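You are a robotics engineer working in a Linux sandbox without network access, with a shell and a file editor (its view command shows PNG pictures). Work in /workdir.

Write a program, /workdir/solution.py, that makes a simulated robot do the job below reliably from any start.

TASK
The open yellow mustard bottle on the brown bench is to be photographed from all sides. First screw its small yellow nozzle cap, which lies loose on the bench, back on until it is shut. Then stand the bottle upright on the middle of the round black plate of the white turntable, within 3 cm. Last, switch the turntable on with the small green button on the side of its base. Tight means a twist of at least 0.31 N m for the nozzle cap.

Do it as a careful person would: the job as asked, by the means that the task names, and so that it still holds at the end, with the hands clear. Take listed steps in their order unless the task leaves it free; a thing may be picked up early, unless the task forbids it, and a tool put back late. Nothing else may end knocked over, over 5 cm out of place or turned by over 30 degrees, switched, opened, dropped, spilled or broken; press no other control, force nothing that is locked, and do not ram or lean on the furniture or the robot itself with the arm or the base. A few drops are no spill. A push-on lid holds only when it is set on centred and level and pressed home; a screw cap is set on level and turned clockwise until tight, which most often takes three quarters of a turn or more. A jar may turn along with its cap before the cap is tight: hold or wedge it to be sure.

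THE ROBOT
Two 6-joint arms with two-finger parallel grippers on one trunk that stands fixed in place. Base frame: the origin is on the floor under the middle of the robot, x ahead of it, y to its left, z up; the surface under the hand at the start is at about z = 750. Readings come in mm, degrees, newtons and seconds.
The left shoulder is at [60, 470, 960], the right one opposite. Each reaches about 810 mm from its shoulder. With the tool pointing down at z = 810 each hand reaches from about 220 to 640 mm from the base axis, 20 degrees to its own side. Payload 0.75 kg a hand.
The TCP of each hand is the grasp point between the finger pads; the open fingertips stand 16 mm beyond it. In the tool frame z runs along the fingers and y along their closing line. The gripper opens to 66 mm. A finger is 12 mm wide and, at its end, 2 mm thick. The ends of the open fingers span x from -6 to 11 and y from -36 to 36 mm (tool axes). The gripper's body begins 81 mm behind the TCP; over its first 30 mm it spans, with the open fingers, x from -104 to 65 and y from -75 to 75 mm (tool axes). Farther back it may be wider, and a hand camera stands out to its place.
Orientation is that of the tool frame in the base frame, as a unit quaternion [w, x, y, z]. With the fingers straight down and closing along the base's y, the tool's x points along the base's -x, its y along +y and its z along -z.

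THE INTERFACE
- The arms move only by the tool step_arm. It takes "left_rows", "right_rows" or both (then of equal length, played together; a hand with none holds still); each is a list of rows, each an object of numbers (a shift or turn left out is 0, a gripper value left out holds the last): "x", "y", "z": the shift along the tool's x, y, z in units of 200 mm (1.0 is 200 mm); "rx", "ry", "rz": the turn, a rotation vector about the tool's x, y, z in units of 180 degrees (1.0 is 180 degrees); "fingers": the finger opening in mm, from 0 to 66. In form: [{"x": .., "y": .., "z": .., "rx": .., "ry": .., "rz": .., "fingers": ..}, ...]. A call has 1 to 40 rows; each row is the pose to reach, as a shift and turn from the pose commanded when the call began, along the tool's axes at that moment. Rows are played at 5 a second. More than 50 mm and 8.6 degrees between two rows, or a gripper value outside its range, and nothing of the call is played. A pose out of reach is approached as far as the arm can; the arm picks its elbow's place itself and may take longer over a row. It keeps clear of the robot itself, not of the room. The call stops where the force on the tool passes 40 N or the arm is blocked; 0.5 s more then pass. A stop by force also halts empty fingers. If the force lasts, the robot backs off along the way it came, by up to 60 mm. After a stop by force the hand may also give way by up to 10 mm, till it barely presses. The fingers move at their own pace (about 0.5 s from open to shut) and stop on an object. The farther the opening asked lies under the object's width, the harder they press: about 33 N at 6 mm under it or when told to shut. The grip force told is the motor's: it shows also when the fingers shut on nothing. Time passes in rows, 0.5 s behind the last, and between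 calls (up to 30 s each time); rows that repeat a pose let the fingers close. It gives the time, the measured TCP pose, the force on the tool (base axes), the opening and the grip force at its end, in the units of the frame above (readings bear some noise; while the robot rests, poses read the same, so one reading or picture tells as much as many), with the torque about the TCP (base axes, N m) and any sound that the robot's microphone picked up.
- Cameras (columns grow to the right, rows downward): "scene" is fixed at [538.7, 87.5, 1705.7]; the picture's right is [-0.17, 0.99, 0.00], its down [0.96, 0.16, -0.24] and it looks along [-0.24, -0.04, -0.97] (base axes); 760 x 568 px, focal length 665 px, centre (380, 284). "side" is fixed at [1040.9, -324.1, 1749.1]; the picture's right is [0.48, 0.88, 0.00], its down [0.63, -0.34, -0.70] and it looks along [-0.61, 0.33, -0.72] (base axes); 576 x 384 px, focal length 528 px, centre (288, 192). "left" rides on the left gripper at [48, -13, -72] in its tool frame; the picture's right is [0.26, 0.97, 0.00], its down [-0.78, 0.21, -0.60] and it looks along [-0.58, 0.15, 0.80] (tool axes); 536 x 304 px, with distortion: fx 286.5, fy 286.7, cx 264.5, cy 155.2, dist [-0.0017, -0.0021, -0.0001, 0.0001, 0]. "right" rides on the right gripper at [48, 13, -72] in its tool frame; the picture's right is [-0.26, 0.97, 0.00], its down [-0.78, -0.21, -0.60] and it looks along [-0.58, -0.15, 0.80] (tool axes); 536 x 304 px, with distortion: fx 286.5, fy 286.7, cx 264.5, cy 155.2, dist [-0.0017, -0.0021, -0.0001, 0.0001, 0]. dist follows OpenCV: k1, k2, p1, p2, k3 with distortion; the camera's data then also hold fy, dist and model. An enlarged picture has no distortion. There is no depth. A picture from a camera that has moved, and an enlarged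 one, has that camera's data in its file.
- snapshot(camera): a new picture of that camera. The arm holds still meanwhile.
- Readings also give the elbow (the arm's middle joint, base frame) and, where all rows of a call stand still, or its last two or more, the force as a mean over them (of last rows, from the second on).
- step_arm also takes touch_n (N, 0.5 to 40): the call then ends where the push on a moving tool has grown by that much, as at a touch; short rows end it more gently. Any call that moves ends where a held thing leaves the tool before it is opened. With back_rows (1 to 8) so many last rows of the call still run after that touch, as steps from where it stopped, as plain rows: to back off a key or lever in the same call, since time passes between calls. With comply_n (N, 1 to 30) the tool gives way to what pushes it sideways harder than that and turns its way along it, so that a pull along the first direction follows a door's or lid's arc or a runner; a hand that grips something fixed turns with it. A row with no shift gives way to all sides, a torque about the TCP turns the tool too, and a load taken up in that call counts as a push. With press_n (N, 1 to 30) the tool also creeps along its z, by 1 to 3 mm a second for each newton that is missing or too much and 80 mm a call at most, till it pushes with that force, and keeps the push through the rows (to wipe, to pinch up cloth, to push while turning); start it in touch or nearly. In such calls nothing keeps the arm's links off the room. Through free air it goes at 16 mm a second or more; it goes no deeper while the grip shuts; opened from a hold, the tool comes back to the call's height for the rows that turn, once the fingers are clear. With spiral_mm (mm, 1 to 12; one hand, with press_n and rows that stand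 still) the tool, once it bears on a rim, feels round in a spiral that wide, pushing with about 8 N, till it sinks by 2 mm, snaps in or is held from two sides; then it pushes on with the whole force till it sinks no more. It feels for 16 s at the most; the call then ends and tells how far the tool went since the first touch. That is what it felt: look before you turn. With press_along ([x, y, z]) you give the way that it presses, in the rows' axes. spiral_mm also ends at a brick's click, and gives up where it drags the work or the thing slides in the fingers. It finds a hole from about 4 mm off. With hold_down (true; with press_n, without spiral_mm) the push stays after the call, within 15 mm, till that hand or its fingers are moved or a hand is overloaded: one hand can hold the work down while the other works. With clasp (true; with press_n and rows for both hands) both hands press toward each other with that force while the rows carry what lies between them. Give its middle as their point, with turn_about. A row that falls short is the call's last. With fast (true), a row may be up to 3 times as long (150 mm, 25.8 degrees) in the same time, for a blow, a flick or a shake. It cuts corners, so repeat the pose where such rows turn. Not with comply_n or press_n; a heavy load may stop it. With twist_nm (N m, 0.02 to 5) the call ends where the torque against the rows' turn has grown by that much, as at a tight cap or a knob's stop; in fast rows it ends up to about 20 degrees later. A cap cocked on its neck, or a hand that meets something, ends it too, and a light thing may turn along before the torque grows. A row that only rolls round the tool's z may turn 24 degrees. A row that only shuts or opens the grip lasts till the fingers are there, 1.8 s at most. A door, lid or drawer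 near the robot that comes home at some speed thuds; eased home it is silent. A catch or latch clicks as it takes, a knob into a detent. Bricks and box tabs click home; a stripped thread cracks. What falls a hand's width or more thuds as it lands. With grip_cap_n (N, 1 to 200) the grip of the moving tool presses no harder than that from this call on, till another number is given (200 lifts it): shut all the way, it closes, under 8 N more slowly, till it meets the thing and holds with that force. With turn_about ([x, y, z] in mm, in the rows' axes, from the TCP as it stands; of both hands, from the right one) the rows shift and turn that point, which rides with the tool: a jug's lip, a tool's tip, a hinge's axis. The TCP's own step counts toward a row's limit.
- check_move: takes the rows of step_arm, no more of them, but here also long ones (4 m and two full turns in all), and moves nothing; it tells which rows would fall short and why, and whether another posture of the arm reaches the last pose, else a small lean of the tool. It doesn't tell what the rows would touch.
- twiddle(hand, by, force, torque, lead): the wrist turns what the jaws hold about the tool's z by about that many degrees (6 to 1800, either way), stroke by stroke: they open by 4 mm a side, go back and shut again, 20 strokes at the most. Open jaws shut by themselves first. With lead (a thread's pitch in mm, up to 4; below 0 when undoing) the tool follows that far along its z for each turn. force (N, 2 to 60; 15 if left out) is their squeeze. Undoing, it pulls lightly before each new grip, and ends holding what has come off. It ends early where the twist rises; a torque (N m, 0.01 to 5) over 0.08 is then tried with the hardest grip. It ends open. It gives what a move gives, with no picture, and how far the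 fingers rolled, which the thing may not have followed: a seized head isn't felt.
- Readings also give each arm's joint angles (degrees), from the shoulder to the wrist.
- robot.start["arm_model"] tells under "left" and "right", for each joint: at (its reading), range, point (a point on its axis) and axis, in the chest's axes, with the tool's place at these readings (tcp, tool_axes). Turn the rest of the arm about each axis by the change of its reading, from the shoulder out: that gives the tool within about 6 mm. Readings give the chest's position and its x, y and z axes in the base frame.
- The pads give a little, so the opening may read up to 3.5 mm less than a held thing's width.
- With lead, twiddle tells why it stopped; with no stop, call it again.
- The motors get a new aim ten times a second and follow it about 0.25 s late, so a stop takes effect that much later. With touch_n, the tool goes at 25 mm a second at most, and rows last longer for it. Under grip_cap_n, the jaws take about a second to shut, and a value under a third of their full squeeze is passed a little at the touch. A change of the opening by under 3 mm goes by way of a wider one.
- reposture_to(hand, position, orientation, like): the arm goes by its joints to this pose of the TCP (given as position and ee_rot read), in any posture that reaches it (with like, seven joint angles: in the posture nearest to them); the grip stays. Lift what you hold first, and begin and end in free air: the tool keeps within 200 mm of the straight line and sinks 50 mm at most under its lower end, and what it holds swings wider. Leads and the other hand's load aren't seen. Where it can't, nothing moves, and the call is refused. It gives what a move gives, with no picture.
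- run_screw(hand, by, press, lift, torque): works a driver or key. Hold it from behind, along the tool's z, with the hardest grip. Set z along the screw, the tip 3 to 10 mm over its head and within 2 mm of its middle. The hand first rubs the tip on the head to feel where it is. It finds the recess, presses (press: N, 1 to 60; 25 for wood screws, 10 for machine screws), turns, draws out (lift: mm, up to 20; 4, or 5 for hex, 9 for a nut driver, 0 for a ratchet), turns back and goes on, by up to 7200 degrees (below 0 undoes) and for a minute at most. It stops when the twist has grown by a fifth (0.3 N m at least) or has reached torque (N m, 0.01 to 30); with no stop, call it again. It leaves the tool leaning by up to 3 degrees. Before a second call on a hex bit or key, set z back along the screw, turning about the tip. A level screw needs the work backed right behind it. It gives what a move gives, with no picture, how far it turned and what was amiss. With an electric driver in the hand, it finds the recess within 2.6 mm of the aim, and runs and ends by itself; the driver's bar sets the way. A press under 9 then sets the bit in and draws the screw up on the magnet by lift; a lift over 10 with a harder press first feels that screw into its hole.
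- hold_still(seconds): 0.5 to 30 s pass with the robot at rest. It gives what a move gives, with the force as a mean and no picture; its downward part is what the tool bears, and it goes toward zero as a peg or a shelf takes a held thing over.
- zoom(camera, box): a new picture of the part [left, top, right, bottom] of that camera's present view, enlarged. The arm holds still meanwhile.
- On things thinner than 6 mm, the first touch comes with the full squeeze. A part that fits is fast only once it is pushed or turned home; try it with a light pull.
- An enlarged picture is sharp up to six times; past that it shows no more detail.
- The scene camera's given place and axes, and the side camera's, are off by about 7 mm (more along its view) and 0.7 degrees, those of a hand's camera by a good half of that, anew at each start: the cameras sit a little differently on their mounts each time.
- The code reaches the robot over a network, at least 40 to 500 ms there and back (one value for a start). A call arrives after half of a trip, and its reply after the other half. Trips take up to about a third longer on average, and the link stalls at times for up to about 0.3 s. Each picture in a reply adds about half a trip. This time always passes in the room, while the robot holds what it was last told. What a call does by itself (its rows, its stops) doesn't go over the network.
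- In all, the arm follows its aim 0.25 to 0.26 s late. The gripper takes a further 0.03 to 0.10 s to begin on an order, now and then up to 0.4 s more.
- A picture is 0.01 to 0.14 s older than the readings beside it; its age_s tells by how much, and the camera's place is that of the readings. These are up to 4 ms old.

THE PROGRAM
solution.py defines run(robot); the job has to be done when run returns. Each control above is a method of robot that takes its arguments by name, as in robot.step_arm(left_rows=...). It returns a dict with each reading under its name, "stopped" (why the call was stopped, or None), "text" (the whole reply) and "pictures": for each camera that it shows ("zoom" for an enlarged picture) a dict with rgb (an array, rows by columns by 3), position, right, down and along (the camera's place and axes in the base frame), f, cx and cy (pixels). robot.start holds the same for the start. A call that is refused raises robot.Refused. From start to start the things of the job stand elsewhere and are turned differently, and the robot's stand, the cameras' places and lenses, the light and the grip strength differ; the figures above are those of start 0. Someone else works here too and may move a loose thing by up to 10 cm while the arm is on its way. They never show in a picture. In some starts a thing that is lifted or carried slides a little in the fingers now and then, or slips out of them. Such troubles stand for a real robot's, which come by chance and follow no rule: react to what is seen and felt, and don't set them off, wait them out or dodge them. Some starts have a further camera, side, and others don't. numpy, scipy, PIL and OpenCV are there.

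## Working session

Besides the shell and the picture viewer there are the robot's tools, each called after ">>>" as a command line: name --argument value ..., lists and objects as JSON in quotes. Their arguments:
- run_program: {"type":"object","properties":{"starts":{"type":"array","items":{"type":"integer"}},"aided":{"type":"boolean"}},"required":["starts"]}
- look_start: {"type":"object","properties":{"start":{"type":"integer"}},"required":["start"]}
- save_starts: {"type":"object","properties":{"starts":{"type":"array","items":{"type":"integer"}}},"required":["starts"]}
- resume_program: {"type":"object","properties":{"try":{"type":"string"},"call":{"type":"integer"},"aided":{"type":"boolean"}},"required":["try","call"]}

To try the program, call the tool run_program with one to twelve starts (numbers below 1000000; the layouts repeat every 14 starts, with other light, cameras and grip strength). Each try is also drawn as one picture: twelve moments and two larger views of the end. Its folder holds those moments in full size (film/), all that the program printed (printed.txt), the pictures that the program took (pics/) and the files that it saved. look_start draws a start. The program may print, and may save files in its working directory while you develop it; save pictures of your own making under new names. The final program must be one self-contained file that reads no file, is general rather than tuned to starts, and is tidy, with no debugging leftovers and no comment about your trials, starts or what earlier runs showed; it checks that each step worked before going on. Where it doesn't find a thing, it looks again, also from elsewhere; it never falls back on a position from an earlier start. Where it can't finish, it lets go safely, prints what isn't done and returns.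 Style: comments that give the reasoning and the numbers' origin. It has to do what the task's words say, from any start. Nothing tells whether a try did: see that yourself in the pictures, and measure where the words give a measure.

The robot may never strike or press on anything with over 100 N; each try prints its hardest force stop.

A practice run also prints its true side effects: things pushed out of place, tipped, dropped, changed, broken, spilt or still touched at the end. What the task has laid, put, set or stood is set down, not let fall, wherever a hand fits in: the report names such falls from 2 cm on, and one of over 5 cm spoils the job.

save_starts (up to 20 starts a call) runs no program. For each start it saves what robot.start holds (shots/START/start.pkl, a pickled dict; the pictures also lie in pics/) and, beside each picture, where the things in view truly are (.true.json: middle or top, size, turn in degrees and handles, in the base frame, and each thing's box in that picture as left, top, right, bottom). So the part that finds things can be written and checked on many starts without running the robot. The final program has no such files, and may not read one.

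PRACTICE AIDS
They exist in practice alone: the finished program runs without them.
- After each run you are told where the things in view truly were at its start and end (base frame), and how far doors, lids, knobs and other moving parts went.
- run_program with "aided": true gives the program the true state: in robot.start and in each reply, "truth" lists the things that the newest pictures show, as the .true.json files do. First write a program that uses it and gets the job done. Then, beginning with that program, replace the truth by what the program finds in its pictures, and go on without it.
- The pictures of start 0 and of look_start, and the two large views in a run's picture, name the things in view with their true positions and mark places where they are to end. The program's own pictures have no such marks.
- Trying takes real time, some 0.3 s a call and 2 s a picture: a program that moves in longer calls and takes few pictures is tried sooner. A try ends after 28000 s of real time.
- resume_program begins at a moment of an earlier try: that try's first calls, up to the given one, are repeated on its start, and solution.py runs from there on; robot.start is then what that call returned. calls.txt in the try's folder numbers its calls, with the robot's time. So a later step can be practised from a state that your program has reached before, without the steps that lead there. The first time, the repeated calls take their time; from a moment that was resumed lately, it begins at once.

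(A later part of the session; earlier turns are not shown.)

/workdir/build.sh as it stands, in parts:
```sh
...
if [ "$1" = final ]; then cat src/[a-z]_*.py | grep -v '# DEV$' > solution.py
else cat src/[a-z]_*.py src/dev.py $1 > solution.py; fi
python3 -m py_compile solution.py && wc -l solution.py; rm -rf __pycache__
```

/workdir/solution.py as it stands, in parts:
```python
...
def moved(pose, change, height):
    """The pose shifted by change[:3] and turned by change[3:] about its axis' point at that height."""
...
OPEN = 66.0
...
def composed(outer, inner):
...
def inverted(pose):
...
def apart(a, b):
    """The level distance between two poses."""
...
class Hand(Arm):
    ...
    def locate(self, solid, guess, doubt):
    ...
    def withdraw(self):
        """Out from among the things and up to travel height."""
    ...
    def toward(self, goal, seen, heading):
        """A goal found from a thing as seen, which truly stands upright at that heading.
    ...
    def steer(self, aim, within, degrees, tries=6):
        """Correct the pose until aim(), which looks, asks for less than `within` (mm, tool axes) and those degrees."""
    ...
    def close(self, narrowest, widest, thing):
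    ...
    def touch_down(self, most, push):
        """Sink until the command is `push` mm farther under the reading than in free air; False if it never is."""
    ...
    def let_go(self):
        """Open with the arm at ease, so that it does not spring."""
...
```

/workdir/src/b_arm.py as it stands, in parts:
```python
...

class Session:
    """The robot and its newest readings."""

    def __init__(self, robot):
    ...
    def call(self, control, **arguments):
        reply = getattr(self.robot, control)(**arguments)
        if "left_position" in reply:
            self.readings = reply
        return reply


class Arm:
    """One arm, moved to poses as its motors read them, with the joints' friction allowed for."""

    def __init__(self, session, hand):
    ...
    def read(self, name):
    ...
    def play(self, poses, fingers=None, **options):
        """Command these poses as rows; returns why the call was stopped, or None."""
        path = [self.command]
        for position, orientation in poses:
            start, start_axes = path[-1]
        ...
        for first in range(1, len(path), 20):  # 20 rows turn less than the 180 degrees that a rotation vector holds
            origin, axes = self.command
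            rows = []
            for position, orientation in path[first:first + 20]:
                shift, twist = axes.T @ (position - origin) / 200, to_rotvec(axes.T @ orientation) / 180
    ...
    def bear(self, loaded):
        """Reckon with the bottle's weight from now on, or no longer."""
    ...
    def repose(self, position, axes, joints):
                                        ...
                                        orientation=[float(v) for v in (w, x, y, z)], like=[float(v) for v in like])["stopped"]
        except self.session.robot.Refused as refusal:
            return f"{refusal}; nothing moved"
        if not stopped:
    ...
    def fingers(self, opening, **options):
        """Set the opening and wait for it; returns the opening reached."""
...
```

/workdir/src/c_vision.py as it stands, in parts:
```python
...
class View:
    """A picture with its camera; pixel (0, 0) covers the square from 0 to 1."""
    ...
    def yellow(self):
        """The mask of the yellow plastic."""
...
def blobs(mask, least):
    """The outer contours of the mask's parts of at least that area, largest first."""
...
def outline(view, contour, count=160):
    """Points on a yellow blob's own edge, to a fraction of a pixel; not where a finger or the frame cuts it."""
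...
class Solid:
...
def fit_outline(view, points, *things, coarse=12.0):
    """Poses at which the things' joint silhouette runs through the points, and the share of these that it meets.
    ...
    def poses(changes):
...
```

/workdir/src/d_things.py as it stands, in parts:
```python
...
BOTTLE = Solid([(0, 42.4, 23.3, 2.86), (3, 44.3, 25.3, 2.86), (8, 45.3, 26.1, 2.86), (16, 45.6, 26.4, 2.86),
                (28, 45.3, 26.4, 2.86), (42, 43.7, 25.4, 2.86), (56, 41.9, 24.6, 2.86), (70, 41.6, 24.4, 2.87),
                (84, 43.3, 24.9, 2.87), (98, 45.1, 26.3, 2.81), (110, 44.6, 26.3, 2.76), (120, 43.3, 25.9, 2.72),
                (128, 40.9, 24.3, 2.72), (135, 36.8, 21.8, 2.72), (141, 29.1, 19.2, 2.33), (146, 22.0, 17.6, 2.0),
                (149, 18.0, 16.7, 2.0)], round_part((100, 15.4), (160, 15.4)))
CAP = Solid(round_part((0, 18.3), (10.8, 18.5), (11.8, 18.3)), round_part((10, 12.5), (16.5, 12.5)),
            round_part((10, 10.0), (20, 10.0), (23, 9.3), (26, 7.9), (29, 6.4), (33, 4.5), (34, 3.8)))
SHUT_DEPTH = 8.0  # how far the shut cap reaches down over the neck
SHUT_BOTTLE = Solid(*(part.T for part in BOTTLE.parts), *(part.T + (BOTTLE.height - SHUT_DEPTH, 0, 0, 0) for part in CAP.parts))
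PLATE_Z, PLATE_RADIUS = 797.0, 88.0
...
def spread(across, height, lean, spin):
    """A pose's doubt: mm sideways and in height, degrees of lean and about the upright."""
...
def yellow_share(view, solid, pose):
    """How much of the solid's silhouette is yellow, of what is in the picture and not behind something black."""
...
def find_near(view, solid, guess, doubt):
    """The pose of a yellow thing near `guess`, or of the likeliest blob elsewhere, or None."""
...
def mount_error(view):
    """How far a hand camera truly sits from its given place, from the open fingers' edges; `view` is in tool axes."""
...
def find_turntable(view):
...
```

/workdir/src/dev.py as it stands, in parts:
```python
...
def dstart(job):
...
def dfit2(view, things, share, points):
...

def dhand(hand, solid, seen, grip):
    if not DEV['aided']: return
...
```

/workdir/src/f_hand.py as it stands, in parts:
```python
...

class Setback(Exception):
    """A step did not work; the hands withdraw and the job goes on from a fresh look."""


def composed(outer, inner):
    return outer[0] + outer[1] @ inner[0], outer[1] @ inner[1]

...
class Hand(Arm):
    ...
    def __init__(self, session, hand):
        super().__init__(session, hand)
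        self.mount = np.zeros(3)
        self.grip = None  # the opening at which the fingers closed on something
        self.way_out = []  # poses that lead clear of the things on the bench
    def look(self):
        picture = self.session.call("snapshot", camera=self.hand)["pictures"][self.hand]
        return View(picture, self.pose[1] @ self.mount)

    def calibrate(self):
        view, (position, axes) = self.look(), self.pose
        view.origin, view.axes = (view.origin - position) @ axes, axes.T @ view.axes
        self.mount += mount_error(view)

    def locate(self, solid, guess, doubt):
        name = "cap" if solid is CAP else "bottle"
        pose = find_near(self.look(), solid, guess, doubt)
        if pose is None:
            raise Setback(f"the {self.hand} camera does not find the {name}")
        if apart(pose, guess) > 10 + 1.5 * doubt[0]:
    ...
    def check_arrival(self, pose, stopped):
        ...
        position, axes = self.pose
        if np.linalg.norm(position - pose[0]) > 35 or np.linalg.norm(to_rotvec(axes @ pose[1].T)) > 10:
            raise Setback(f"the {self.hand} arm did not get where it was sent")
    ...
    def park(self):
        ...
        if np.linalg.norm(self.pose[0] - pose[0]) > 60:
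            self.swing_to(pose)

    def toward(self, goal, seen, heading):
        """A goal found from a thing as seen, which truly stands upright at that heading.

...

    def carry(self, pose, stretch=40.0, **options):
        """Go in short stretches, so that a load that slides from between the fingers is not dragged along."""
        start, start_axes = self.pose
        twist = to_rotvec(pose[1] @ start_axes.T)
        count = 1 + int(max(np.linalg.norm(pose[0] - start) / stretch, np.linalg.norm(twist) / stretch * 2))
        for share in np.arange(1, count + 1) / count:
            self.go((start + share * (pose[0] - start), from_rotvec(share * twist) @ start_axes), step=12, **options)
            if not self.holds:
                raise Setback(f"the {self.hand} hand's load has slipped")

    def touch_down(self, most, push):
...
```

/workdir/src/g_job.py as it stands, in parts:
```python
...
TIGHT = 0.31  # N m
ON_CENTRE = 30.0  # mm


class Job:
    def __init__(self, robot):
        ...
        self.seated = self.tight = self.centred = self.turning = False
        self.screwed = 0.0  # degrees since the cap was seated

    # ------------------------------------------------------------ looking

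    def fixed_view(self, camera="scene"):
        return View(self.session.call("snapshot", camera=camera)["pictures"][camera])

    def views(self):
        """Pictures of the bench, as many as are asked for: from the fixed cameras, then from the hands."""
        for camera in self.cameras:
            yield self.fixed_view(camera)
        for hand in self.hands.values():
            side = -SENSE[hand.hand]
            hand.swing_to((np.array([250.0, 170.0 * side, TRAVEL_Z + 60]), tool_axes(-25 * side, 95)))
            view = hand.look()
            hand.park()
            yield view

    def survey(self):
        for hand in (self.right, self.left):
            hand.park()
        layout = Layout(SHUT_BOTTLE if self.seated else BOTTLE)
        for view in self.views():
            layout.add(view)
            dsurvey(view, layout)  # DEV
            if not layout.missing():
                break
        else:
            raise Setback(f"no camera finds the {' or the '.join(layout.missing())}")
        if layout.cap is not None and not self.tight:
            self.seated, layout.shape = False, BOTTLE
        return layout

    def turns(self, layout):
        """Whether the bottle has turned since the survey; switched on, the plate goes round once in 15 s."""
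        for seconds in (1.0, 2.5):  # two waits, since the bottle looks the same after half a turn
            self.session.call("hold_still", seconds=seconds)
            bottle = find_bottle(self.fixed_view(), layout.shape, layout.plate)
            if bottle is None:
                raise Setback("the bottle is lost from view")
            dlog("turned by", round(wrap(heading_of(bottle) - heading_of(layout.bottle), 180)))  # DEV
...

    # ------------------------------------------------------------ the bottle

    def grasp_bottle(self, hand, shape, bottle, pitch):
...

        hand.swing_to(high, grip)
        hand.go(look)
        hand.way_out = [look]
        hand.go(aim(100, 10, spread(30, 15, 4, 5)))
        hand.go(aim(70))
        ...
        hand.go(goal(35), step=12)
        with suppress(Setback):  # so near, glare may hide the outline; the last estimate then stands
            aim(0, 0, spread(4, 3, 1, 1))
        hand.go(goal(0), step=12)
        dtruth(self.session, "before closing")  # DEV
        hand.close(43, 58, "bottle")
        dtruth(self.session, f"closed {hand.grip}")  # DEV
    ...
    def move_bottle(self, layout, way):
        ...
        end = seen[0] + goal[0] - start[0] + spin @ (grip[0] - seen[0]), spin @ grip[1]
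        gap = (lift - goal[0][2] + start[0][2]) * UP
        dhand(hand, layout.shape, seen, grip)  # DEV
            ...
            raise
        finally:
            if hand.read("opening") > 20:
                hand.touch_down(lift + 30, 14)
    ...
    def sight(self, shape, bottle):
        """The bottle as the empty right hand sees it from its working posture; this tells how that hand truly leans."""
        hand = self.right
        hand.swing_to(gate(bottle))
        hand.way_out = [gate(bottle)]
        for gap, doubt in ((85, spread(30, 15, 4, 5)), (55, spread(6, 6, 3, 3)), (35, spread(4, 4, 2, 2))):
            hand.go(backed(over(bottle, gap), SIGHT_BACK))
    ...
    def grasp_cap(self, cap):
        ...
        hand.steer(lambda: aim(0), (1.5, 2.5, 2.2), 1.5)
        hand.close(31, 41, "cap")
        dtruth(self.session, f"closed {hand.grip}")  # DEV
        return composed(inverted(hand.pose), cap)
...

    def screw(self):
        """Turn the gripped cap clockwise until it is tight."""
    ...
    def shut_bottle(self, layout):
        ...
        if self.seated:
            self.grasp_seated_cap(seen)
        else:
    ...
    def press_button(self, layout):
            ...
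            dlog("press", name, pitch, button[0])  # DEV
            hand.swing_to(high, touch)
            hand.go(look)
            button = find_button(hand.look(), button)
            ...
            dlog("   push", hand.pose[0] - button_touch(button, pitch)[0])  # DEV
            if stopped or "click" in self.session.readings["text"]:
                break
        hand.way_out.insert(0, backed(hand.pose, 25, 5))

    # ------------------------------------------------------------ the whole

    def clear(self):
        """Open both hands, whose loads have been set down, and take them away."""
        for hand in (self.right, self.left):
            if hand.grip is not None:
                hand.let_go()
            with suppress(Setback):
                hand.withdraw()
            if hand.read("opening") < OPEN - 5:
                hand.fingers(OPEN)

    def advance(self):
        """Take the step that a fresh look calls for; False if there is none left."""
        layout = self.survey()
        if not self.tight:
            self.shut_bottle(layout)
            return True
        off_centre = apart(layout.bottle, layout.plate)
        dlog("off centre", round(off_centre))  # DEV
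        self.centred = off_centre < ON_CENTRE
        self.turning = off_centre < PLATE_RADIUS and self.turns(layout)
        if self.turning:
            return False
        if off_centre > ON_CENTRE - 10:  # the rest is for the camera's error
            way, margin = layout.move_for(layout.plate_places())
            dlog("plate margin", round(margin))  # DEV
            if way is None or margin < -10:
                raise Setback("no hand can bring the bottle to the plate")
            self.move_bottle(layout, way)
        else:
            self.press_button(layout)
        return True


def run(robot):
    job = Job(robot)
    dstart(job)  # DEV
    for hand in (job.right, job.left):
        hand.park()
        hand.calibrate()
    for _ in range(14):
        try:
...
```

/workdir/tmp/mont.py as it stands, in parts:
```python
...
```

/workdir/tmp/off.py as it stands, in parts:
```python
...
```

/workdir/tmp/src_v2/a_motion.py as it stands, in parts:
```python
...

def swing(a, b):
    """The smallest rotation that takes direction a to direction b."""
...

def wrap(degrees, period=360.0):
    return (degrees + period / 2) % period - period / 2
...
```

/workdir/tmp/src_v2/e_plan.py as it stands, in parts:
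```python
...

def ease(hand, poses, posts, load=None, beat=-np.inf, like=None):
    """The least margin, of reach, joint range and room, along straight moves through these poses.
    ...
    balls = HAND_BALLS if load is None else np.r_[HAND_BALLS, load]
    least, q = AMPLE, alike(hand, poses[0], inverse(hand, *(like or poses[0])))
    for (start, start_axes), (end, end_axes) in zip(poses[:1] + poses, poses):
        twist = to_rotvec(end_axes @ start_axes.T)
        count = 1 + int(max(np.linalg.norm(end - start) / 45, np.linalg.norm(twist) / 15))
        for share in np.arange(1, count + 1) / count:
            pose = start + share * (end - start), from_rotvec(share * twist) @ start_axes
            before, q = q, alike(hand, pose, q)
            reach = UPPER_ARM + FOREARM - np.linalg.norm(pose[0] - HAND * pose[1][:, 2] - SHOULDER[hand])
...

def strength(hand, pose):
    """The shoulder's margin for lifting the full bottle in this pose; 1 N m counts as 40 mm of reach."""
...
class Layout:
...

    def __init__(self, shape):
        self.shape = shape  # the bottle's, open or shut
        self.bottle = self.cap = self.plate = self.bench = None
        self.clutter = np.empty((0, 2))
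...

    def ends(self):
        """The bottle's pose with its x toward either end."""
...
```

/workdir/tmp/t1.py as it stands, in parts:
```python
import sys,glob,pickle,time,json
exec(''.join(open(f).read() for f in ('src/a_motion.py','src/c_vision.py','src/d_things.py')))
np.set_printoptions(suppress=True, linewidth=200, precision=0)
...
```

View /workdir/tmp/v.png

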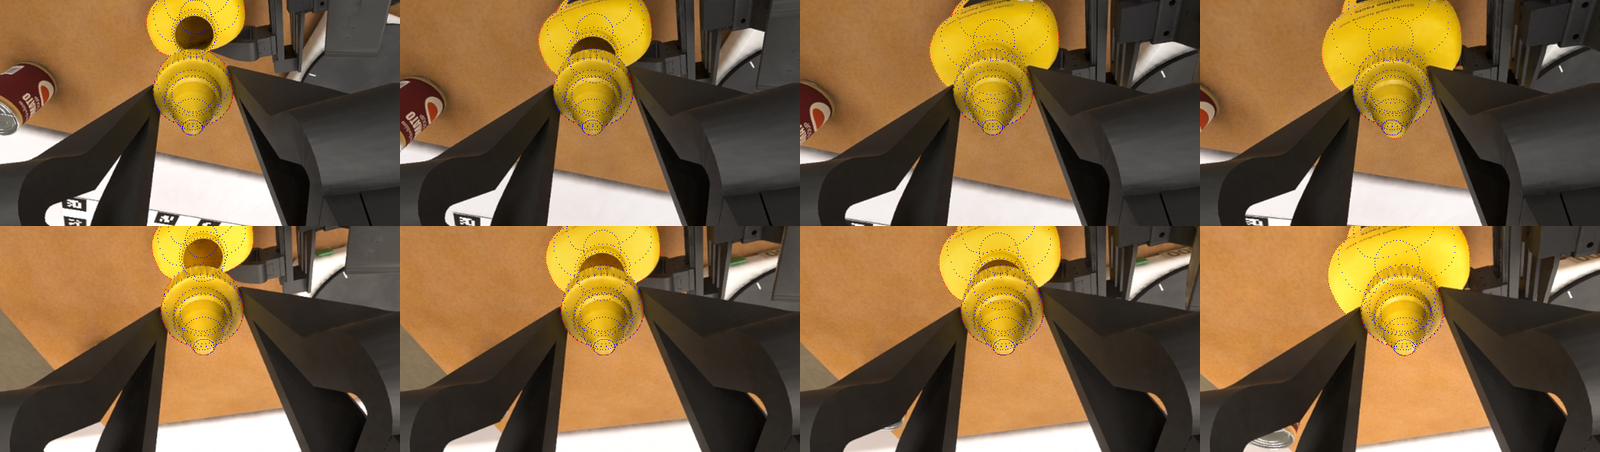

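```bash
cd /workdir; cat > tmp/q6.py <<'E'
exec(open('/workdir/tmp/capset.py').read())
A=[]
for r in sorted(glob.glob('runs/03[45]_*'))[::int(sys.argv[1])]:
    out=[]
    for f in sorted(glob.glob(r+'/f*.pkl')):
        v,d=lv(f)
        if 'poses' not in d: continue
        c,b=d['poses']; T=v.axes@CAM.T
        if not out: o=v.origin; ref=(T.T@(c[0]-o),T.T@c[1])
        g=(v.origin+T@ref[0],T@ref[1])
        pts=np.concatenate([outline(v,bl,220) for bl in blobs(v.yellow,400)[:3]])
        (c2,b2),sh=fit_outline(v,pts,(CAP,g,spread(1.5,4,5,0.1)),(BOTTLE,b,spread(3,1,0.02,2)),coarse=3)
        e=T.T@(c2[0]-g[0]); t=np.degrees(T.T@(c2[1][:,2]-g[1][:,2]))
        out.append(f"{e[0]:.1f},{e[2]:.1f},{t[0]:.0f}°")
    print(r[5:],' | '.join(out))
E
python3 tmp/q6.py 1
```

```text
034_start0 -0.0,0.0,-0° | -0.1,0.1,0° | -0.2,0.2,0° | -0.4,0.3,0° | -0.4,0.4,0° | -0.3,-0.0,-1°
034_start1 0.1,0.0,-0° | 0.0,-0.0,-0° | -0.1,0.1,-0° | -0.2,0.3,-0° | 0.2,-0.4,-2°
034_start10 -0.1,0.1,0° | -0.3,0.2,0° | -0.5,0.6,0° | -0.7,0.7,0° | 0.0,0.2,-2°
034_start11 -0.0,-0.0,0° | 0.2,-0.1,-0° | 0.2,-0.1,-0° | -0.0,0.1,-0° | -0.2,0.3,0° | -0.1,0.2,-0°
034_start12 0.0,-0.0,-0° | -0.1,0.1,-0° | -0.4,0.2,0° | -0.4,0.4,0° | -0.5,0.4,0° | 0.0,0.1,-1°
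034_start3 0.0,0.0,-0° | -0.1,0.1,-0° | -0.3,0.3,0° | -0.7,0.7,0° | -0.4,0.4,-0° | 0.9,-0.4,-5°
034_start4 -0.0,0.2,-0° | 0.0,-0.0,-0° | -0.3,0.2,0° | -0.3,0.1,0° | -0.1,0.2,-0° | -0.3,0.2,0° | -0.2,0.2,0° | -0.2,-0.0,-1°
034_start5 0.0,-0.0,-0° | -0.1,0.1,-0° | -0.3,0.3,-0° | -0.5,0.4,0° | -0.4,0.4,-0° | 0.1,-0.4,-2°
034_start6 0.0,0.0,-0° | -0.1,0.1,0° | -0.2,0.3,0° | -0.4,0.4,0° | 0.0,0.1,-1°
034_start8 0.1,-0.1,0° | 0.0,0.1,-0° | -0.0,0.1,-0° | -0.2,0.3,-0° | -0.0,-0.4,-1°
035_start100 -0.0,0.0,-0° | -0.1,0.1,-0° | -0.3,0.4,-0° | -0.2,0.3,-0° | -0.0,-0.0,-1°
035_start101 0.0,0.0,-0° | 0.1,-0.0,-0° | -0.3,0.3,0° | -0.4,0.6,-0° | 0.6,-0.3,-3° | 0.5,-0.4,-4°
035_start102 -0.0,0.0,0° | -0.1,0.1,-0° | -0.3,0.4,-0° | -0.3,0.4,0° | 0.0,-0.1,-1°
035_start103 -0.0,0.1,-0° | -0.2,0.2,-0° | -0.5,0.6,-0° | -0.5,0.6,-0° | -0.6,0.7,0° | -0.1,0.2,-1°
035_start104 0.1,0.0,-0° | 0.1,0.0,-0° | 0.0,-0.1,0° | 0.0,0.0,0° | -0.0,0.0,0° | 0.1,-0.0,-1°
035_start105 -0.0,0.1,-0° | -0.1,0.1,-0° | -0.4,0.5,-0° | -0.6,0.6,0° | -0.5,0.6,0° | -0.6,0.6,0° | 0.0,-0.0,-1°
035_start106 0.0,-0.0,0° | -0.0,0.1,-0° | -0.2,0.2,-0° | -0.1,0.3,-0° | -0.0,0.1,-0° | -0.3,0.4,-0° | -0.2,0.1,-1°
035_start107 0.0,-0.0,0° | -0.0,-0.1,0° | -0.2,0.1,0° | -0.3,0.2,0° | -0.4,0.3,0° | -0.4,0.3,0° | -0.5,0.3,0° | 0.0,-0.1,-2°
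035_start108 
035_start109 0.0,0.1,-0° | 0.2,-0.1,-0° | 0.1,-0.0,-0° | -0.2,0.3,-0° | -0.2,0.2,-0°
035_start110 0.0,-0.0,0° | 0.1,-0.1,-0° | 0.0,-0.0,-0° | -0.2,0.2,-0° | 0.1,-0.0,-1°
035_start111 0.1,-0.0,-0° | -0.2,0.2,0° | -0.2,0.3,-0° | -0.3,0.4,-0° | 0.2,-0.2,-2°
```

```bash
cd /workdir; grep -h fit2 runs/03[245]*/log.txt | awk '{print $3}' | sort -n | head -8 | tr '\n' ' '; echo; grep -h 'T closed' runs/03[2456]*/log.txt | awk '{print $4}' | sort -n | awk '{a[int($1)]++} END{for(k in a) printf "%s:%s ", k, a[k]}'; echo; for d in runs/03[245]*; do grep fit2 $d/log.txt | tail -1 | sed 's/.*cap-neck \(\[[^]]*\]\).*/\1/; s/  */ /g'; done | tr '\n' ' '; python3 - <<'E'
exec(open('/workdir/tmp/capset.py').read())
print()
for r in sorted(glob.glob('runs/035_*')): print(mount_error(toolview(sorted(glob.glob(r+'/pics/*_right.png'))[1])), mount_error(toolview(r+'/pics/000_right.png')), end=' | ')
E
```

```text
0.5 0.51 0.53 0.58 0.58 0.6 0.6 0.61 
35:26 36:8 49:1 50:50 51:12 52:7 53:35 
[-0.5 0.4 -5.7] [-0.7 -0.4 -3.8] [ 1.1 0.5 -6.4] [ 0.5 0.1 -5.2] [-0.3 -0.8 -5.3] [ 0.3 0.2 -5.5] [-0.1 -0. -5.4] [-0.3 -0. -5.2] [ 0.5 -0.3 -5.1] [ 3.1 2.1 -5.1] [ 0.6 -0.1 -5.5] [ 0.2 0.4 -5.3] [-0.3 -0.1 -4.7] [ 0.3 -0. -5.4] [-0.2 -0.4 -5.2] [ 0.3 0.2 -5.6] [ 0.3 -0.3 -5.1] [-0.2 0.6 -4.8] [ 0.2 0. -4.7] [-0.3 0.5 -5.1] [-0.3 -0.2 -4.9] [ 0.9 0.3 -4.8] [-0.6 0.2 -5. ] [ 0.4 -0.1 -5.1] [ 0.5 0.7 -5.4] 
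[ 2.6  3.  -3.7] [ 2.6  3.  -3.7] | [ 4.1  1.9 -4.5] [ 4.1  1.9 -4.5] | [-2.3  1.5 -0.7] [-1.9  1.9 -1.5] | [ 0.7 -3.4  0.4] [ 1.1 -3.4  0. ] | [ 2.2 -0.4  3.4] [ 2.2 -0.4  3.1] | [ 0.7 -0.8 -1.4] [-0.4 -1.9  1.9] | [0.4 2.3 1.8] [0.4 2.2 1.9] | [-3.4 -0.8  5. ] [-3.  -0.8  5.3] | [ 4.9 -1.9  2.6] [ 4.9 -1.9  3. ] | [ 2.3 -2.2 -3.4] [ 2.3 -2.2 -3.4] | [ 1.5 -3.4 -0.7] [ 1.5 -3.4 -0.3] | [ 0.   1.1 -8.2] [ 0.   1.1 -7.9] | 
```

```bash
cd /workdir; for d in runs/03[245]*; do grep fit2 $d/log.txt | awk -v d=${d:5} '$3<0.72{printf "%s%s=%s ", (n++?"":d" "), $1, $3} END{if(n)print ""}'; done; python3 tmp/mont.py tmp/v.png 3 536 $(for d in runs/03[245]*; do grep fit2 $d/log.txt | awk -v d=$d '$3<0.72{gsub(/[][]/,"",$1); f=sprintf("%s/f%03d.png", d, $1)} END{if(f)print f}'; done | head -6)
```

```text
032_start13 [118]=0.68 [120]=0.71 [122]=0.58 [124]=0.58 [134]=0.51 
032_start2 [101]=0.6 [103]=0.65 [105]=0.61 [107]=0.5 [116]=0.53 [119]=0.61 
032_start7 [112]=0.64 
032_start9 [128]=0.7 
034_start4 [158]=0.7 
034_start8 [108]=0.6 
035_start100 [121]=0.7 
035_start106 [108]=0.64 
035_start107 [121]=0.71 
```

View /workdir/tmp/v.png

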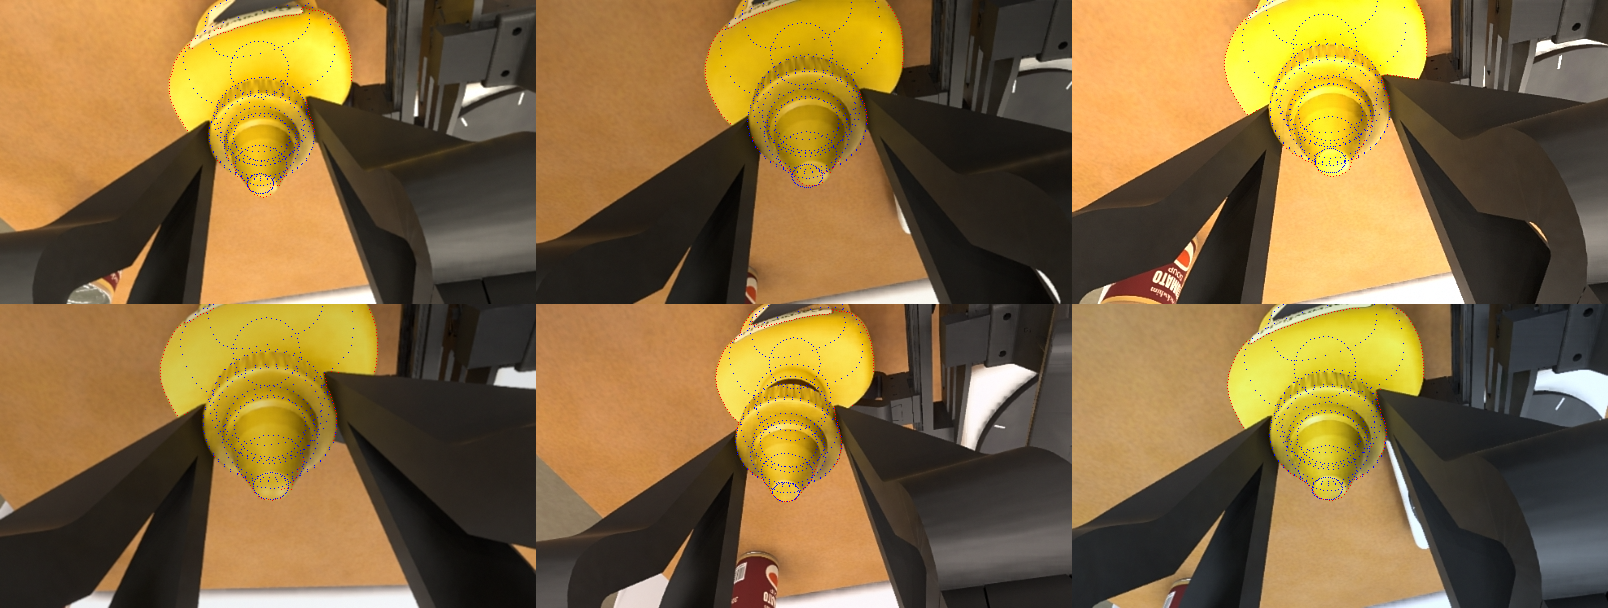

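```bash
cd /workdir; python3 - <<'E'
def sub(p, *pairs):
    s=open(p).read()
    for a,b in zip(pairs[::2],pairs[1::2]):
        assert s.count(a)==1,(p,a,s.count(a))
        s=s.replace(a,b)
    open(p,'w').write(s)

sub('src/b_arm.py',
'''class Session:
''','''class Setback(Exception):
    """A step did not work; the hands withdraw and the job goes on from a fresh look."""


class Session:
''',
'''        reply = getattr(self.robot, control)(**arguments)
''','''        try:
            reply = getattr(self.robot, control)(**arguments)
        except self.robot.Refused as refusal:
            raise Setback(f"{control} was refused: {refusal}") from refusal
''',
'''        except self.session.robot.Refused as refusal:
''','''        except Setback as refusal:
''')

sub('src/a_motion.py',
'''def swing(a, b):''','''def between(axes, other):
    """The angle between two orientations."""
    return np.linalg.norm(to_rotvec(axes @ other.T))


def swing(a, b):''')

s=open('src/e_plan.py').read()
a=s.index('def ease(hand'); b=s.index('def strength(')
ease=s[a:b]; s=s[:a]+s[b:]
s=s.replace(' ease(',' self.ease(').replace('(ease(','(self.ease(')
ease=ease.replace('def ease(hand,','def ease(self, hand,').replace('''    least, q = AMPLE, alike(hand, poses[0], inverse(hand, *(like or poses[0])))
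''','''    q = alike(hand, poses[0], inverse(hand, *(like or poses[0])))
    # One failure may be chance. An approach that has failed again is left for when there is no other.
    failures = sum(name == hand and between(axes, poses[0][1]) < 12 for name, axes in self.failed)
    least = AMPLE if failures < 2 else 2 / failures
''')
ease=''.join('    '+l if l.strip() else l for l in ease.rstrip('\n').splitlines(True))+'\n\n'
s=s.replace('    def ends(self):',ease+'    def ends(self):')
s=s.replace('''    def __init__(self, shape):
        self.shape = shape  # the bottle's, open or shut
''','''    def __init__(self, shape, failed):
        self.shape = shape  # the bottle's, open or shut
        self.failed = failed  # hand and orientation of each approach that ended in a setback
''')
open('src/e_plan.py','w').write(s)

sub('src/f_hand.py',
'''class Setback(Exception):
    """A step did not work; the hands withdraw and the job goes on from a fresh look."""


''','',
'''        self.mount = np.zeros(3)
''','''        self.mount = None  # the camera's true place less its given one, in tool axes
''',
'''        picture = self.session.call("snapshot", camera=self.hand)["pictures"][self.hand]
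        return View(picture, self.pose[1] @ self.mount)

    def calibrate(self):
        view, (position, axes) = self.look(), self.pose
        view.origin, view.axes = (view.origin - position) @ axes, axes.T @ view.axes
        self.mount += mount_error(view)
''','''        return self.session.view(self.hand, self.pose[1] @ self.mount)

    def calibrate(self):
        view, (position, axes) = self.session.view(self.hand), self.pose
        view.origin, view.axes = (view.origin - position) @ axes, axes.T @ view.axes
        self.mount = mount_error(view)
''',
'''        name = "cap" if solid is CAP else "bottle"
        pose = find_near(self.look(), solid, guess, doubt)
        if pose is None:
''','''        name, view = "cap" if solid is CAP else "bottle", self.look()
        pose = find_near(view, solid, guess, doubt)
        # Close up, glare and shadow can spoil the outline; an estimate from a step before stands if it is still all yellow.
        if pose is None and doubt[0] < 10 and yellow_share(view, solid, guess) > 0.85:
            return guess
        if pose is None:
''',
'np.linalg.norm(to_rotvec(axes @ pose[1].T)) > 10','between(axes, pose[1]) > 10',
'''            self.swing_to(pose)
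''','''            self.swing_to(pose)
        if self.mount is None:
            self.calibrate()
''',
'''    def carry(self, pose, stretch=40.0, **options):
        """Go in short stretches, so that a load that slides from between the fingers is not dragged along."""
        start, start_axes = self.pose
        twist = to_rotvec(pose[1] @ start_axes.T)
        count = 1 + int(max(np.linalg.norm(pose[0] - start) / stretch, np.linalg.norm(twist) / stretch * 2))
        for share in np.arange(1, count + 1) / count:
            self.go((start + share * (pose[0] - start), from_rotvec(share * twist) @ start_axes), step=12, **options)
            if not self.holds:
                raise Setback(f"the {self.hand} hand's load has slipped")
''','''    def carry(self, pose, **options):
        self.go(pose, step=12, **options)
        if not self.holds:
            raise Setback(f"the {self.hand} hand's load has slipped")
''')
sub('src/b_arm.py','''            self.readings = reply
        return reply
''','''            self.readings = reply
        return reply

    def view(self, camera, shift=(0.0, 0.0, 0.0)):
        return View(self.call("snapshot", camera=camera)["pictures"][camera], shift)
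''')
E
grep -n 'count = \|share' src/b_arm.py src/e_plan.py | head -20
```

```text
src/b_arm.py:67:            count = 1 + int(max(np.linalg.norm(position - start) / 48, np.linalg.norm(twist) / 8.3))  # a row's limits
src/b_arm.py:68:            path += [(start + share * (position - start), from_rotvec(share * twist) @ start_axes)
src/b_arm.py:69:                     for share in np.arange(1, count + 1) / count]
src/b_arm.py:89:        count = int(max(2, np.ceil(np.linalg.norm(position - start) / step), np.ceil(np.linalg.norm(twist) / 5)))
src/b_arm.py:93:        for share in np.arange(1, count + 1) / count:
src/b_arm.py:94:            ahead = inverse(self.hand, start + share * (position - start), from_rotvec(share * twist) @ start_axes, q)
src/b_arm.py:120:        count = int(max(2, np.ceil(np.linalg.norm(shift) / 6), np.ceil(np.linalg.norm(twist) / 3)))
src/b_arm.py:121:        poses = [(origin + share * np.asarray(shift), from_rotvec(share * np.asarray(twist)) @ axes)
src/b_arm.py:122:                 for share in np.arange(1, count + 1) / count]
src/b_arm.py:128:        count = int(np.ceil(abs(degrees) / step))
src/e_plan.py:200:            count = 1 + int(max(np.linalg.norm(end - start) / 45, np.linalg.norm(twist) / 15))
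src/e_plan.py:201:            for share in np.arange(1, count + 1) / count:
src/e_plan.py:202:                pose = start + share * (end - start), from_rotvec(share * twist) @ start_axes
```

```bash
cd /workdir; cat > tmp/sub.py <<'E'
def sub(p, *pairs):
    s=open(p).read()
    for a,b in zip(pairs[::2],pairs[1::2]):
        assert s.count(a)==1,(p,a,s.count(a))
        s=s.replace(a,b)
    open(p,'w').write(s)
def swap(p, first, after, new):
    s=open(p).read(); a=s.index(first); b=s.index(after,a+1) if after else len(s)
    open(p,'w').write(s[:a]+new+s[b:])
E
python3 - <<'E'
exec(open('/workdir/tmp/sub.py').read())
sub('src/a_motion.py','''def wrap(''','''def path(start, end, step, degrees, least=1):
    """The poses along the straight way from one pose to another, at most that many mm and degrees apart."""
    shift, twist = end[0] - start[0], to_rotvec(end[1] @ start[1].T)
    count = max(least, int(np.ceil(max(np.linalg.norm(shift) / step, np.linalg.norm(twist) / degrees))))
    return [(start[0] + share * shift, from_rotvec(share * twist) @ start[1]) for share in np.arange(1, count + 1) / count]


def wrap(''')
swap('src/b_arm.py','        path = [self.command]\n','            origin, axes = self.command\n','''        steps = [self.command]
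        for pose in poses:
            steps += path(steps[-1], pose, 48, 8.3)  # just within a row's limits
        for first in range(1, len(steps), 20):  # 20 rows turn less than the 180 degrees that a rotation vector holds
''')
sub('src/b_arm.py','in path[first:first + 20]','in steps[first:first + 20]',
'''        start, start_axes = self.pose
        twist = to_rotvec(axes @ start_axes.T)
        count = int(max(2, np.ceil(np.linalg.norm(position - start) / step), np.ceil(np.linalg.norm(twist) / 5)))
''','',
'''        for share in np.arange(1, count + 1) / count:
            ahead = inverse(self.hand, start + share * (position - start), from_rotvec(share * twist) @ start_axes, q)
''','''        for pose in path(self.pose, (position, axes), step, 5, least=2):
            ahead = inverse(self.hand, *pose, q)
''',
'''        count = int(max(2, np.ceil(np.linalg.norm(shift) / 6), np.ceil(np.linalg.norm(twist) / 3)))
        poses = [(origin + share * np.asarray(shift), from_rotvec(share * np.asarray(twist)) @ axes)
                 for share in np.arange(1, count + 1) / count]
''','''        poses = path(self.command, (origin + shift, from_rotvec(twist) @ axes), 6.01, 3, least=2)
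''')
sub('src/b_arm.py','6.01, 3','6, 3')
sub('src/e_plan.py','''        for (start, start_axes), (end, end_axes) in zip(poses[:1] + poses, poses):
            twist = to_rotvec(end_axes @ start_axes.T)
            count = 1 + int(max(np.linalg.norm(end - start) / 45, np.linalg.norm(twist) / 15))
            for share in np.arange(1, count + 1) / count:
                pose = start + share * (end - start), from_rotvec(share * twist) @ start_axes
''','''        for start, end in zip(poses[:1] + poses, poses):
            for pose in path(start, end, 45, 15):
''')
sub('src/d_things.py','''SHUT_DEPTH = 8.0  # how far the shut cap reaches down over the neck
''','''SEAT_DEPTH, SHUT_DEPTH = 5.0, 8.0  # how far the cap reaches down over the neck, set on and shut, as the hand camera sees it
''')

g='src/g_job.py'
swap(g,'        self.screwed = 0.0  # degrees since','    # ------------------------------------------------------------ the bottle','''        self.screwed = 0.0  # degrees since the cap was seated
        self.approach, self.failed = None, []  # hand and orientation of the newest approach, and of those that failed

    def come(self, hand, high, like=None):
        self.approach = hand.hand, high[1]
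        hand.swing_to(high, like)

    # ------------------------------------------------------------ looking

    def views(self):
        """Pictures of the bench, as many as are asked for: from the fixed cameras, then from the hands."""
        for camera in self.cameras:
            yield self.session.view(camera)
        for hand in self.hands.values():
            side = -SENSE[hand.hand]
            hand.swing_to((np.array([250.0, 170.0 * side, TRAVEL_Z + 60]), tool_axes(-25 * side, 95)))
            view = hand.look()
            hand.park()
            yield view

    def survey(self):
        for hand in (self.right, self.left):
            hand.park()
        layout = Layout(SHUT_BOTTLE if self.seated else BOTTLE, self.failed)
        for view in self.views():
            layout.add(view)
            dsurvey(view, layout)  # DEV
            if not layout.missing():
                break
        else:
            if layout.missing() == ["upright cap"]:  # it may sit on the neck, where the right hand will look next
                self.seated = True
            raise Setback(f"no camera finds the {' or the '.join(layout.missing())}")
        if layout.cap is not None and not self.tight:
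            self.seated, layout.shape = False, BOTTLE
        return layout

    def turns(self, layout):
        """Whether the bottle has turned since that survey; switched on, the plate goes round once in 15 s."""
        for seconds in (1.0, 2.5):  # two waits, since the bottle looks the same after half a turn
            self.session.call("hold_still", seconds=seconds)
            turned = wrap(heading_of(self.survey().bottle) - heading_of(layout.bottle), 180)
            dlog("turned by", round(turned))  # DEV
            if abs(turned) > 12:
                return True
        return False

''')
sub(g,'''        hand.swing_to(high, grip)
        hand.go(look)
        hand.way_out = [look]
''','''        self.come(hand, high, grip)
        hand.go(look)
        hand.way_out = [look]
''','''        with suppress(Setback):  # so near, glare may hide the outline; the last estimate then stands
            aim(0, 0, spread(4, 3, 1, 1))
        hand.go(goal(0), step=12)
''','''        hand.go(aim(0, 0, spread(4, 3, 1, 1)), step=12)
''')
swap(g,'        gap = (lift - goal[0][2]','        finally:\n','''        held, sunk = composed(inverted(grip), seen), 0.0

        def carry(pose, most=np.inf):
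            """In short stretches, the hand raised by as much as its camera sees the bottle sink in the fingers."""
            nonlocal sunk
            for stage in path(shifted(hand.pose, -sunk * UP), pose, 40, 20):
                hand.carry(shifted(stage, sunk * UP))
                firm = composed(hand.pose, held)
                now = find_near(hand.look(), layout.shape, shifted(firm, -sunk * UP), spread(3, 25, 4, 2))
                dlog("   in-hand", None if now is None else now[0] - firm[0], hand.read("opening"))  # DEV
                if now is not None and firm[0][2] - now[0][2] > sunk + 6:  # so near, the fit is good to about 5 mm
                    sunk = firm[0][2] - now[0][2]
                if sunk > most:
                    raise Setback("the bottle slides in the fingers")

        try:
            for stage in path(grip, backed(grip, slide), 40, 20) if slide else ():
                hand.carry(stage, free=False)
            hand.bear(True)
            carry(backed(grip, slide, lift), most=20)  # farther, the fingers would be near its shoulder: better take it anew
            dtruth(self.session, "lifted")  # DEV
            carry(shifted(end, (lift - goal[0][2] + start[0][2]) * UP))
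            dtruth(self.session, "carried")  # DEV
            if goal[0][2] == PLATE_Z:  # somebody may have moved the turntable meanwhile
                plate = find_turntable(self.session.view("scene"))
                dlog("plate now", None if plate is None else plate[0])  # DEV
                if plate is not None and apart(plate, goal) > 8:
                    hand.carry(shifted(hand.pose, plate[0] - goal[0]))
        except Setback:
            dtruth(self.session, "setback")  # DEV
            if hand.holds and hand.loaded and apart(hand.pose, backed(grip, slide)) > 20:
                carry(backed(grip, slide, lift))  # where it came from, there is room to stand it
            raise
''')
sub(g,'''        hand = self.right
        hand.swing_to(gate(bottle))
        hand.way_out = [gate(bottle)]
''','''        hand = self.right
        self.come(hand, gate(bottle))
        hand.way_out = [gate(bottle)]
''','''        hand.swing_to(high, grip)
        hand.go(look)
        cap = hand''','''        self.come(hand, high, grip)
        hand.go(look)
        cap = hand''','''            hand.swing_to(high, touch)
''','''            self.come(hand, high, touch)
''')
swap(g,'        hand.close(31, 41, "cap")\n        dtruth(self.session, f"closed','    def screw(self)','''        hand.close(*CAP_WIDTHS, "cap")
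        dtruth(self.session, f"closed {hand.grip}")  # DEV
        return composed(inverted(hand.pose), hand.locate(CAP, cap, spread(3, 3, 1, 0.1)))

    def see_both(self, cap, bottle, across, height):
        """The poses of cap and bottle, fitted to their joint outline in the right camera; the bottle's is off by so much."""
        view = self.right.look()
        points = np.concatenate([np.empty((0, 2))] + [outline(view, blob, 220) for blob in blobs(view.yellow, 400)[:3]])
        # The cap may have slid or tipped since the last look. The bottle's foot is hidden, so its lean stays as sighted.
        (cap, bottle), share = fit_outline(view, points, (CAP, cap, spread(1.5, 4, 5, 0.1)),
                                           (BOTTLE, bottle, spread(across, height, 0.02, 2)), coarse=max(across, 6))
        dfit2(view, [(CAP, cap), (BOTTLE, bottle)], share, points)  # DEV
        if not share > 0.45 or min(yellow_share(view, BOTTLE, bottle), yellow_share(view, CAP, cap)) < 0.8:
            raise Setback("the right camera does not find the cap over the bottle")
        return cap, bottle

    def seat_cap(self, held, bottle):
        """Set the held cap over the bottle's neck; returns the bottle's pose."""
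        hand, heading = self.right, heading_of(bottle)

        def above(gap):
            axes = gate(bottle)[1]
            axes = swing(axes @ held[1][:, 2], bottle[1][:, 2]) @ axes
            return hand.toward((neck(bottle, gap)[0] - axes @ held[0], axes), bottle, heading)

        def see(across, height):
            """Look; returns the cap's foot from the mouth, in the bottle's axes."""
            nonlocal bottle, held
            if not hand.holds:
                raise Setback("the cap has slipped from the fingers")
            cap, bottle = self.see_both(composed(hand.pose, held), bottle, across, height)
            held = composed(inverted(hand.pose), cap)
            dlog("     held", held[0], held[1][:2, 2] * 57)  # DEV
            return (cap[0] - neck(bottle)[0]) @ bottle[1]

        def aim(gap, across, height):
            see(across, height)
            return above(gap)

        def seated():
            # On the rim the cap seems 1 mm down; much deeper than its seat, it would be beside the neck.
            *aside, height = see(3, 1)
            return -SEAT_DEPTH - 4 < height < -SEAT_DEPTH + 1.7 and np.hypot(*aside) < 6

        self.come(hand, gate(bottle))
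        hand.way_out = [over(bottle, 65), gate(bottle)]
        hand.go(above(65))
        hand.go(aim(40, 12, 3), step=12)
        for _ in range(3):
            hand.go(aim(20, 4, 2), step=8)
            hand.steer(lambda: aim(20, 4, 1), (2, 2, 6), 1.5)
            hand.go(above(8), step=6)
            hand.steer(lambda: aim(8, 3, 1), (1.2, 1.2, 5), 1.5)
            dtruth(self.session, "aligned")  # DEV
            hand.touch_down(25, 5)
            dtruth(self.session, "touched")  # DEV
            if seated():
                return bottle
            hand.play([hand.command] * 3, press_n=5, spiral_mm=4)
            hand.command = hand.pose
            dtruth(self.session, "spiralled")  # DEV
            if seated():
                return bottle
            hand.go(shifted(hand.pose, 15 * UP), step=6)
        raise Setback("the cap does not go over the neck")

    def fetch_cap(self, cap, bottle):
        """Bring the cap from the bench onto the neck, and end gripping it squarely."""
        hand = self.right
        held = self.grasp_cap(cap)
        home = hand.pose
        try:
            hand.carry(shifted(home, 40 * UP))
            hand.go(aloft(home))
            bottle = self.seat_cap(held, bottle)
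        except Setback:
            dtruth(self.session, "setback")  # DEV
            if hand.holds:
                with suppress(Setback):
                    hand.swing_to(aloft(home), home)
                    hand.go(shifted(home, 35 * UP))
                hand.touch_down(hand.pose[0][2] - home[0][2] + 20, 4)
            raise
        self.seated, self.screwed = True, 0.0
        # After a slip the fingertips have too little of the 12 mm skirt, or the wrist's axis is not the thread's.
        square = over(bottle, -SEAT_DEPTH)
        dlog("square", hand.pose[0] - square[0], round(between(hand.pose[1], square[1]), 1))  # DEV
        if hand.pose[0][2] > square[0][2] + 3.5 or between(hand.pose[1], square[1]) > 6:
            hand.let_go()
            self.grip_seated_cap(bottle)

    def reach_seated_cap(self, bottle):
        hand = self.right
        self.come(hand, gate(bottle))
        hand.way_out = [over(bottle, 65), gate(bottle)]
        self.seated = False  # until the fingers have proved it
        for gap, doubt in ((65, spread(10, 3, 0.02, 2)), (35, spread(4, 2, 0.02, 2)), (15, spread(3, 1, 0.02, 1))):
            hand.go(over(bottle, gap), step=12)
            bottle = hand.locate(SHUT_BOTTLE, bottle, doubt)
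        self.grip_seated_cap(bottle)
        self.seated = True

    def grip_seated_cap(self, bottle):
        """Close the open right hand, which is just over it, squarely round the cap on the neck, and bear on it a little."""
        hand, heading, cap = self.right, heading_of(bottle), neck(bottle, -SEAT_DEPTH)

        def aim():
            nonlocal cap, bottle
            cap, bottle = self.see_both(cap, bottle, 3, 1)
            return hand.toward(shifted(over(bottle, 0), cap[0] - neck(bottle)[0]), bottle, heading)

        hand.steer(aim, (1.5, 1.5, 2), 2)
        hand.close(*CAP_WIDTHS, "cap")
        hand.touch_down(4, 3)
        dtruth(self.session, f"squared {hand.grip}")  # DEV

''')
sub(g,'hand.close(31, 41, "cap")','hand.close(*CAP_WIDTHS, "cap")','self.grasp_seated_cap(seen)','self.reach_seated_cap(seen)',
'hand.close(43, 58, "bottle")','hand.close(*BOTTLE_WIDTHS, "bottle")',
'''ON_CENTRE = 30.0  # mm
''','''ON_CENTRE = 30.0  # mm
# What the fingers may read on the 37 mm cap (the bare neck has 31) and on the 49 to 53 mm of the bottle's body.
CAP_WIDTHS, BOTTLE_WIDTHS = (33, 41), (43, 58)
''',
'''            if stopped or "click" in self.session.readings["text"]:
                break
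        hand.way_out.insert(0, backed(hand.pose, 25, 5))
''','''            clicked = "click" in self.session.readings["text"]
            if clicked or stopped:
                break
        hand.way_out.insert(0, backed(hand.pose, 25, 5))
        if not clicked:
            raise Setback("the button did not click")
''')
swap(g,'    def clear(self):',None,'''    def clear(self):
        """Open both hands, whose loads have been set down, and take them away."""
        for hand in (self.right, self.left):
            with suppress(Setback):
                if hand.grip is not None:
                    hand.let_go()
                hand.withdraw()
                if hand.read("opening") < OPEN - 5:
                    hand.fingers(OPEN)

    def advance(self):
        """Take the step that a fresh look calls for; False if there is none left."""
        layout = self.survey()
        if not self.tight:
            self.shut_bottle(layout)
            return True
        off_centre = apart(layout.bottle, layout.plate)
        dlog("off centre", round(off_centre))  # DEV
        self.turning = off_centre < PLATE_RADIUS and self.turns(layout)
        self.centred = off_centre < ON_CENTRE - (3 if self.turning else 10)  # the rest is for the camera's error
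        if self.centred and self.turning:
            return False
        if self.centred or self.turning:  # a turning plate is stopped before the bottle is set right
            self.press_button(layout)
            return True
        way, margin = layout.move_for(layout.plate_places())
        dlog("plate margin", round(margin))  # DEV
        if way is None or margin < -10:
            raise Setback("no hand can bring the bottle to the plate")
        self.move_bottle(layout, way)
        return True


def run(robot):
    job = Job(robot)
    dstart(job)  # DEV
    for _ in range(20):  # without setbacks it takes five or six steps
        job.approach = None
        try:
            if not job.advance():
                break
        except Setback as setback:
            print(f"Setback: {setback}.")
            dlog("SETBACK", setback)  # DEV
            if job.approach is not None:
                job.failed.append(job.approach)
        job.clear()
    for done, step in ((job.tight, "the cap is not screwed tight"), (job.centred, "the bottle is not on the plate's middle"),
                       (job.turning, "the turntable is not switched on")):
        if not done:
            print(f"Not done: {step}.")
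''')
swap('src/dev.py','def dhand(',None,'')
E
./build.sh; python3 -m pyflakes solution.py 2>/dev/null | head; cat > tmp/q7.py <<'E'
# see_both offline: yellow shares, and recovery from a slid / tipped cap
exec(open('/workdir/tmp/capset.py').read())
Y=[];E=[]
fs=[f for f in sorted(glob.glob('runs/03[245]_*/f*.pkl')) if 'poses' in pickle.load(open(f,'rb'))]
for f in fs[::2]:
    v,d=lv(f); c,b=d['poses']; T=v.axes@CAM.T
    pts=np.concatenate([outline(v,bl,220) for bl in blobs(v.yellow,400)[:3]])
    fit=lambda c,b,a=3: fit_outline(v,pts,(CAP,c,spread(1.5,4,5,0.1)),(BOTTLE,b,spread(a,1,0.02,2)),coarse=max(a,6))
    (c,b),sh=fit(c,b); Y.append((sh,yellow_share(v,BOTTLE,b),yellow_share(v,CAP,c)))
    e=[]
    for ch in (np.r_[-8*T[:,2],0,0,0],np.r_[0,0,0,8*T[:,1]]):
        (c2,b2),_=fit(moved(c,ch,6),b); e+=[np.linalg.norm((c2[0]-b2[0])-(c[0]-b[0])),np.degrees(np.arccos(min(1,c2[1][:,2]@c[1][:,2])))]
    (c2,b2),sh=fit(c,shifted(b,35*level(len(E)*77)),12); e+=[np.linalg.norm(b2[0]-b[0]),sh,yellow_share(v,BOTTLE,b2)]
    E.append(e)
np.set_printoptions(precision=2); Y=np.array(Y);E=np.array(E)
print(np.percentile(Y,[0,5,50],axis=0)); print(np.percentile(E[:,:5],[50,90,100],axis=0)); print(E[E[:,4]>3][:,4:])
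E
python3 tmp/q7.py
```

```text
1624 solution.py
[[0.7  0.97 1.  ]
 [0.74 0.99 1.  ]
 [0.95 1.   1.  ]]
[[ 0.38  0.18  0.48  4.59 18.18]
 [ 1.08  0.58  0.79  5.28 31.44]
 [ 1.73  1.84  1.04  5.79 39.05]]
[[ 5.76  0.46  1.  ]
 [28.91  0.35  0.84]
 [32.66  0.73  0.71]
 [28.86  0.31  0.97]
 [17.92  0.68  0.98]
 [ 5.59  0.73  0.99]
 [39.05  0.47  0.61]
 [34.81  0.3   0.97]
 [15.69  0.71  1.  ]
 [ 3.99  0.79  1.  ]
 [29.96  0.57  0.95]
 [25.64  0.52  0.97]
 [21.77  0.47  0.98]
 [10.9   0.46  1.  ]
 [ 8.68  0.41  0.94]
 [19.94  0.37  0.92]
 [26.83  0.56  0.79]
 [29.84  0.26  0.98]
 [36.14  0.72  0.98]
 [10.5   0.65  1.  ]
 [36.37  0.56  0.65]
 [ 4.95  0.61  1.  ]
 [16.02  0.4   0.92]
 [29.2   0.34  0.77]
 [ 9.63  0.43  0.96]
 [23.62  0.6   0.97]
 [24.36  0.32  1.  ]
 [10.36  0.79  1.  ]
 [36.8   0.55  0.71]
 [ 9.06  0.48  1.  ]
 [31.63  0.4   0.86]
 [ 9.48  0.62  1.  ]
 [21.86  0.49  0.99]
 [19.81  0.45  1.  ]
 [22.05  0.48  0.99]
 [ 8.4   0.55  0.99]
 [13.05  0.58  1.  ]
 [30.68  0.32  0.97]
 [19.72  0.72  0.95]
 [10.74  0.62  0.99]
 [19.35  0.55  0.87]
 [ 6.07  0.7   1.  ]
 [28.82  0.36  0.98]
 [23.75  0.5   0.96]
 [20.6   0.63  0.99]
 [25.58  0.3   0.91]
 [18.99  0.56  0.98]
 [ 7.39  0.56  0.95]
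 [29.63  0.54  0.97]
 [19.28  0.54  0.96]
 [19.38  0.45  0.99]
 [11.23  0.51  0.97]
 [28.65  0.32  0.98]
 [30.46  0.45  0.9 ]
 [ 5.01  0.74  0.99]
 [18.18  0.51  0.98]
 [31.74  0.39  0.85]
 [22.39  0.5   1.  ]]
```

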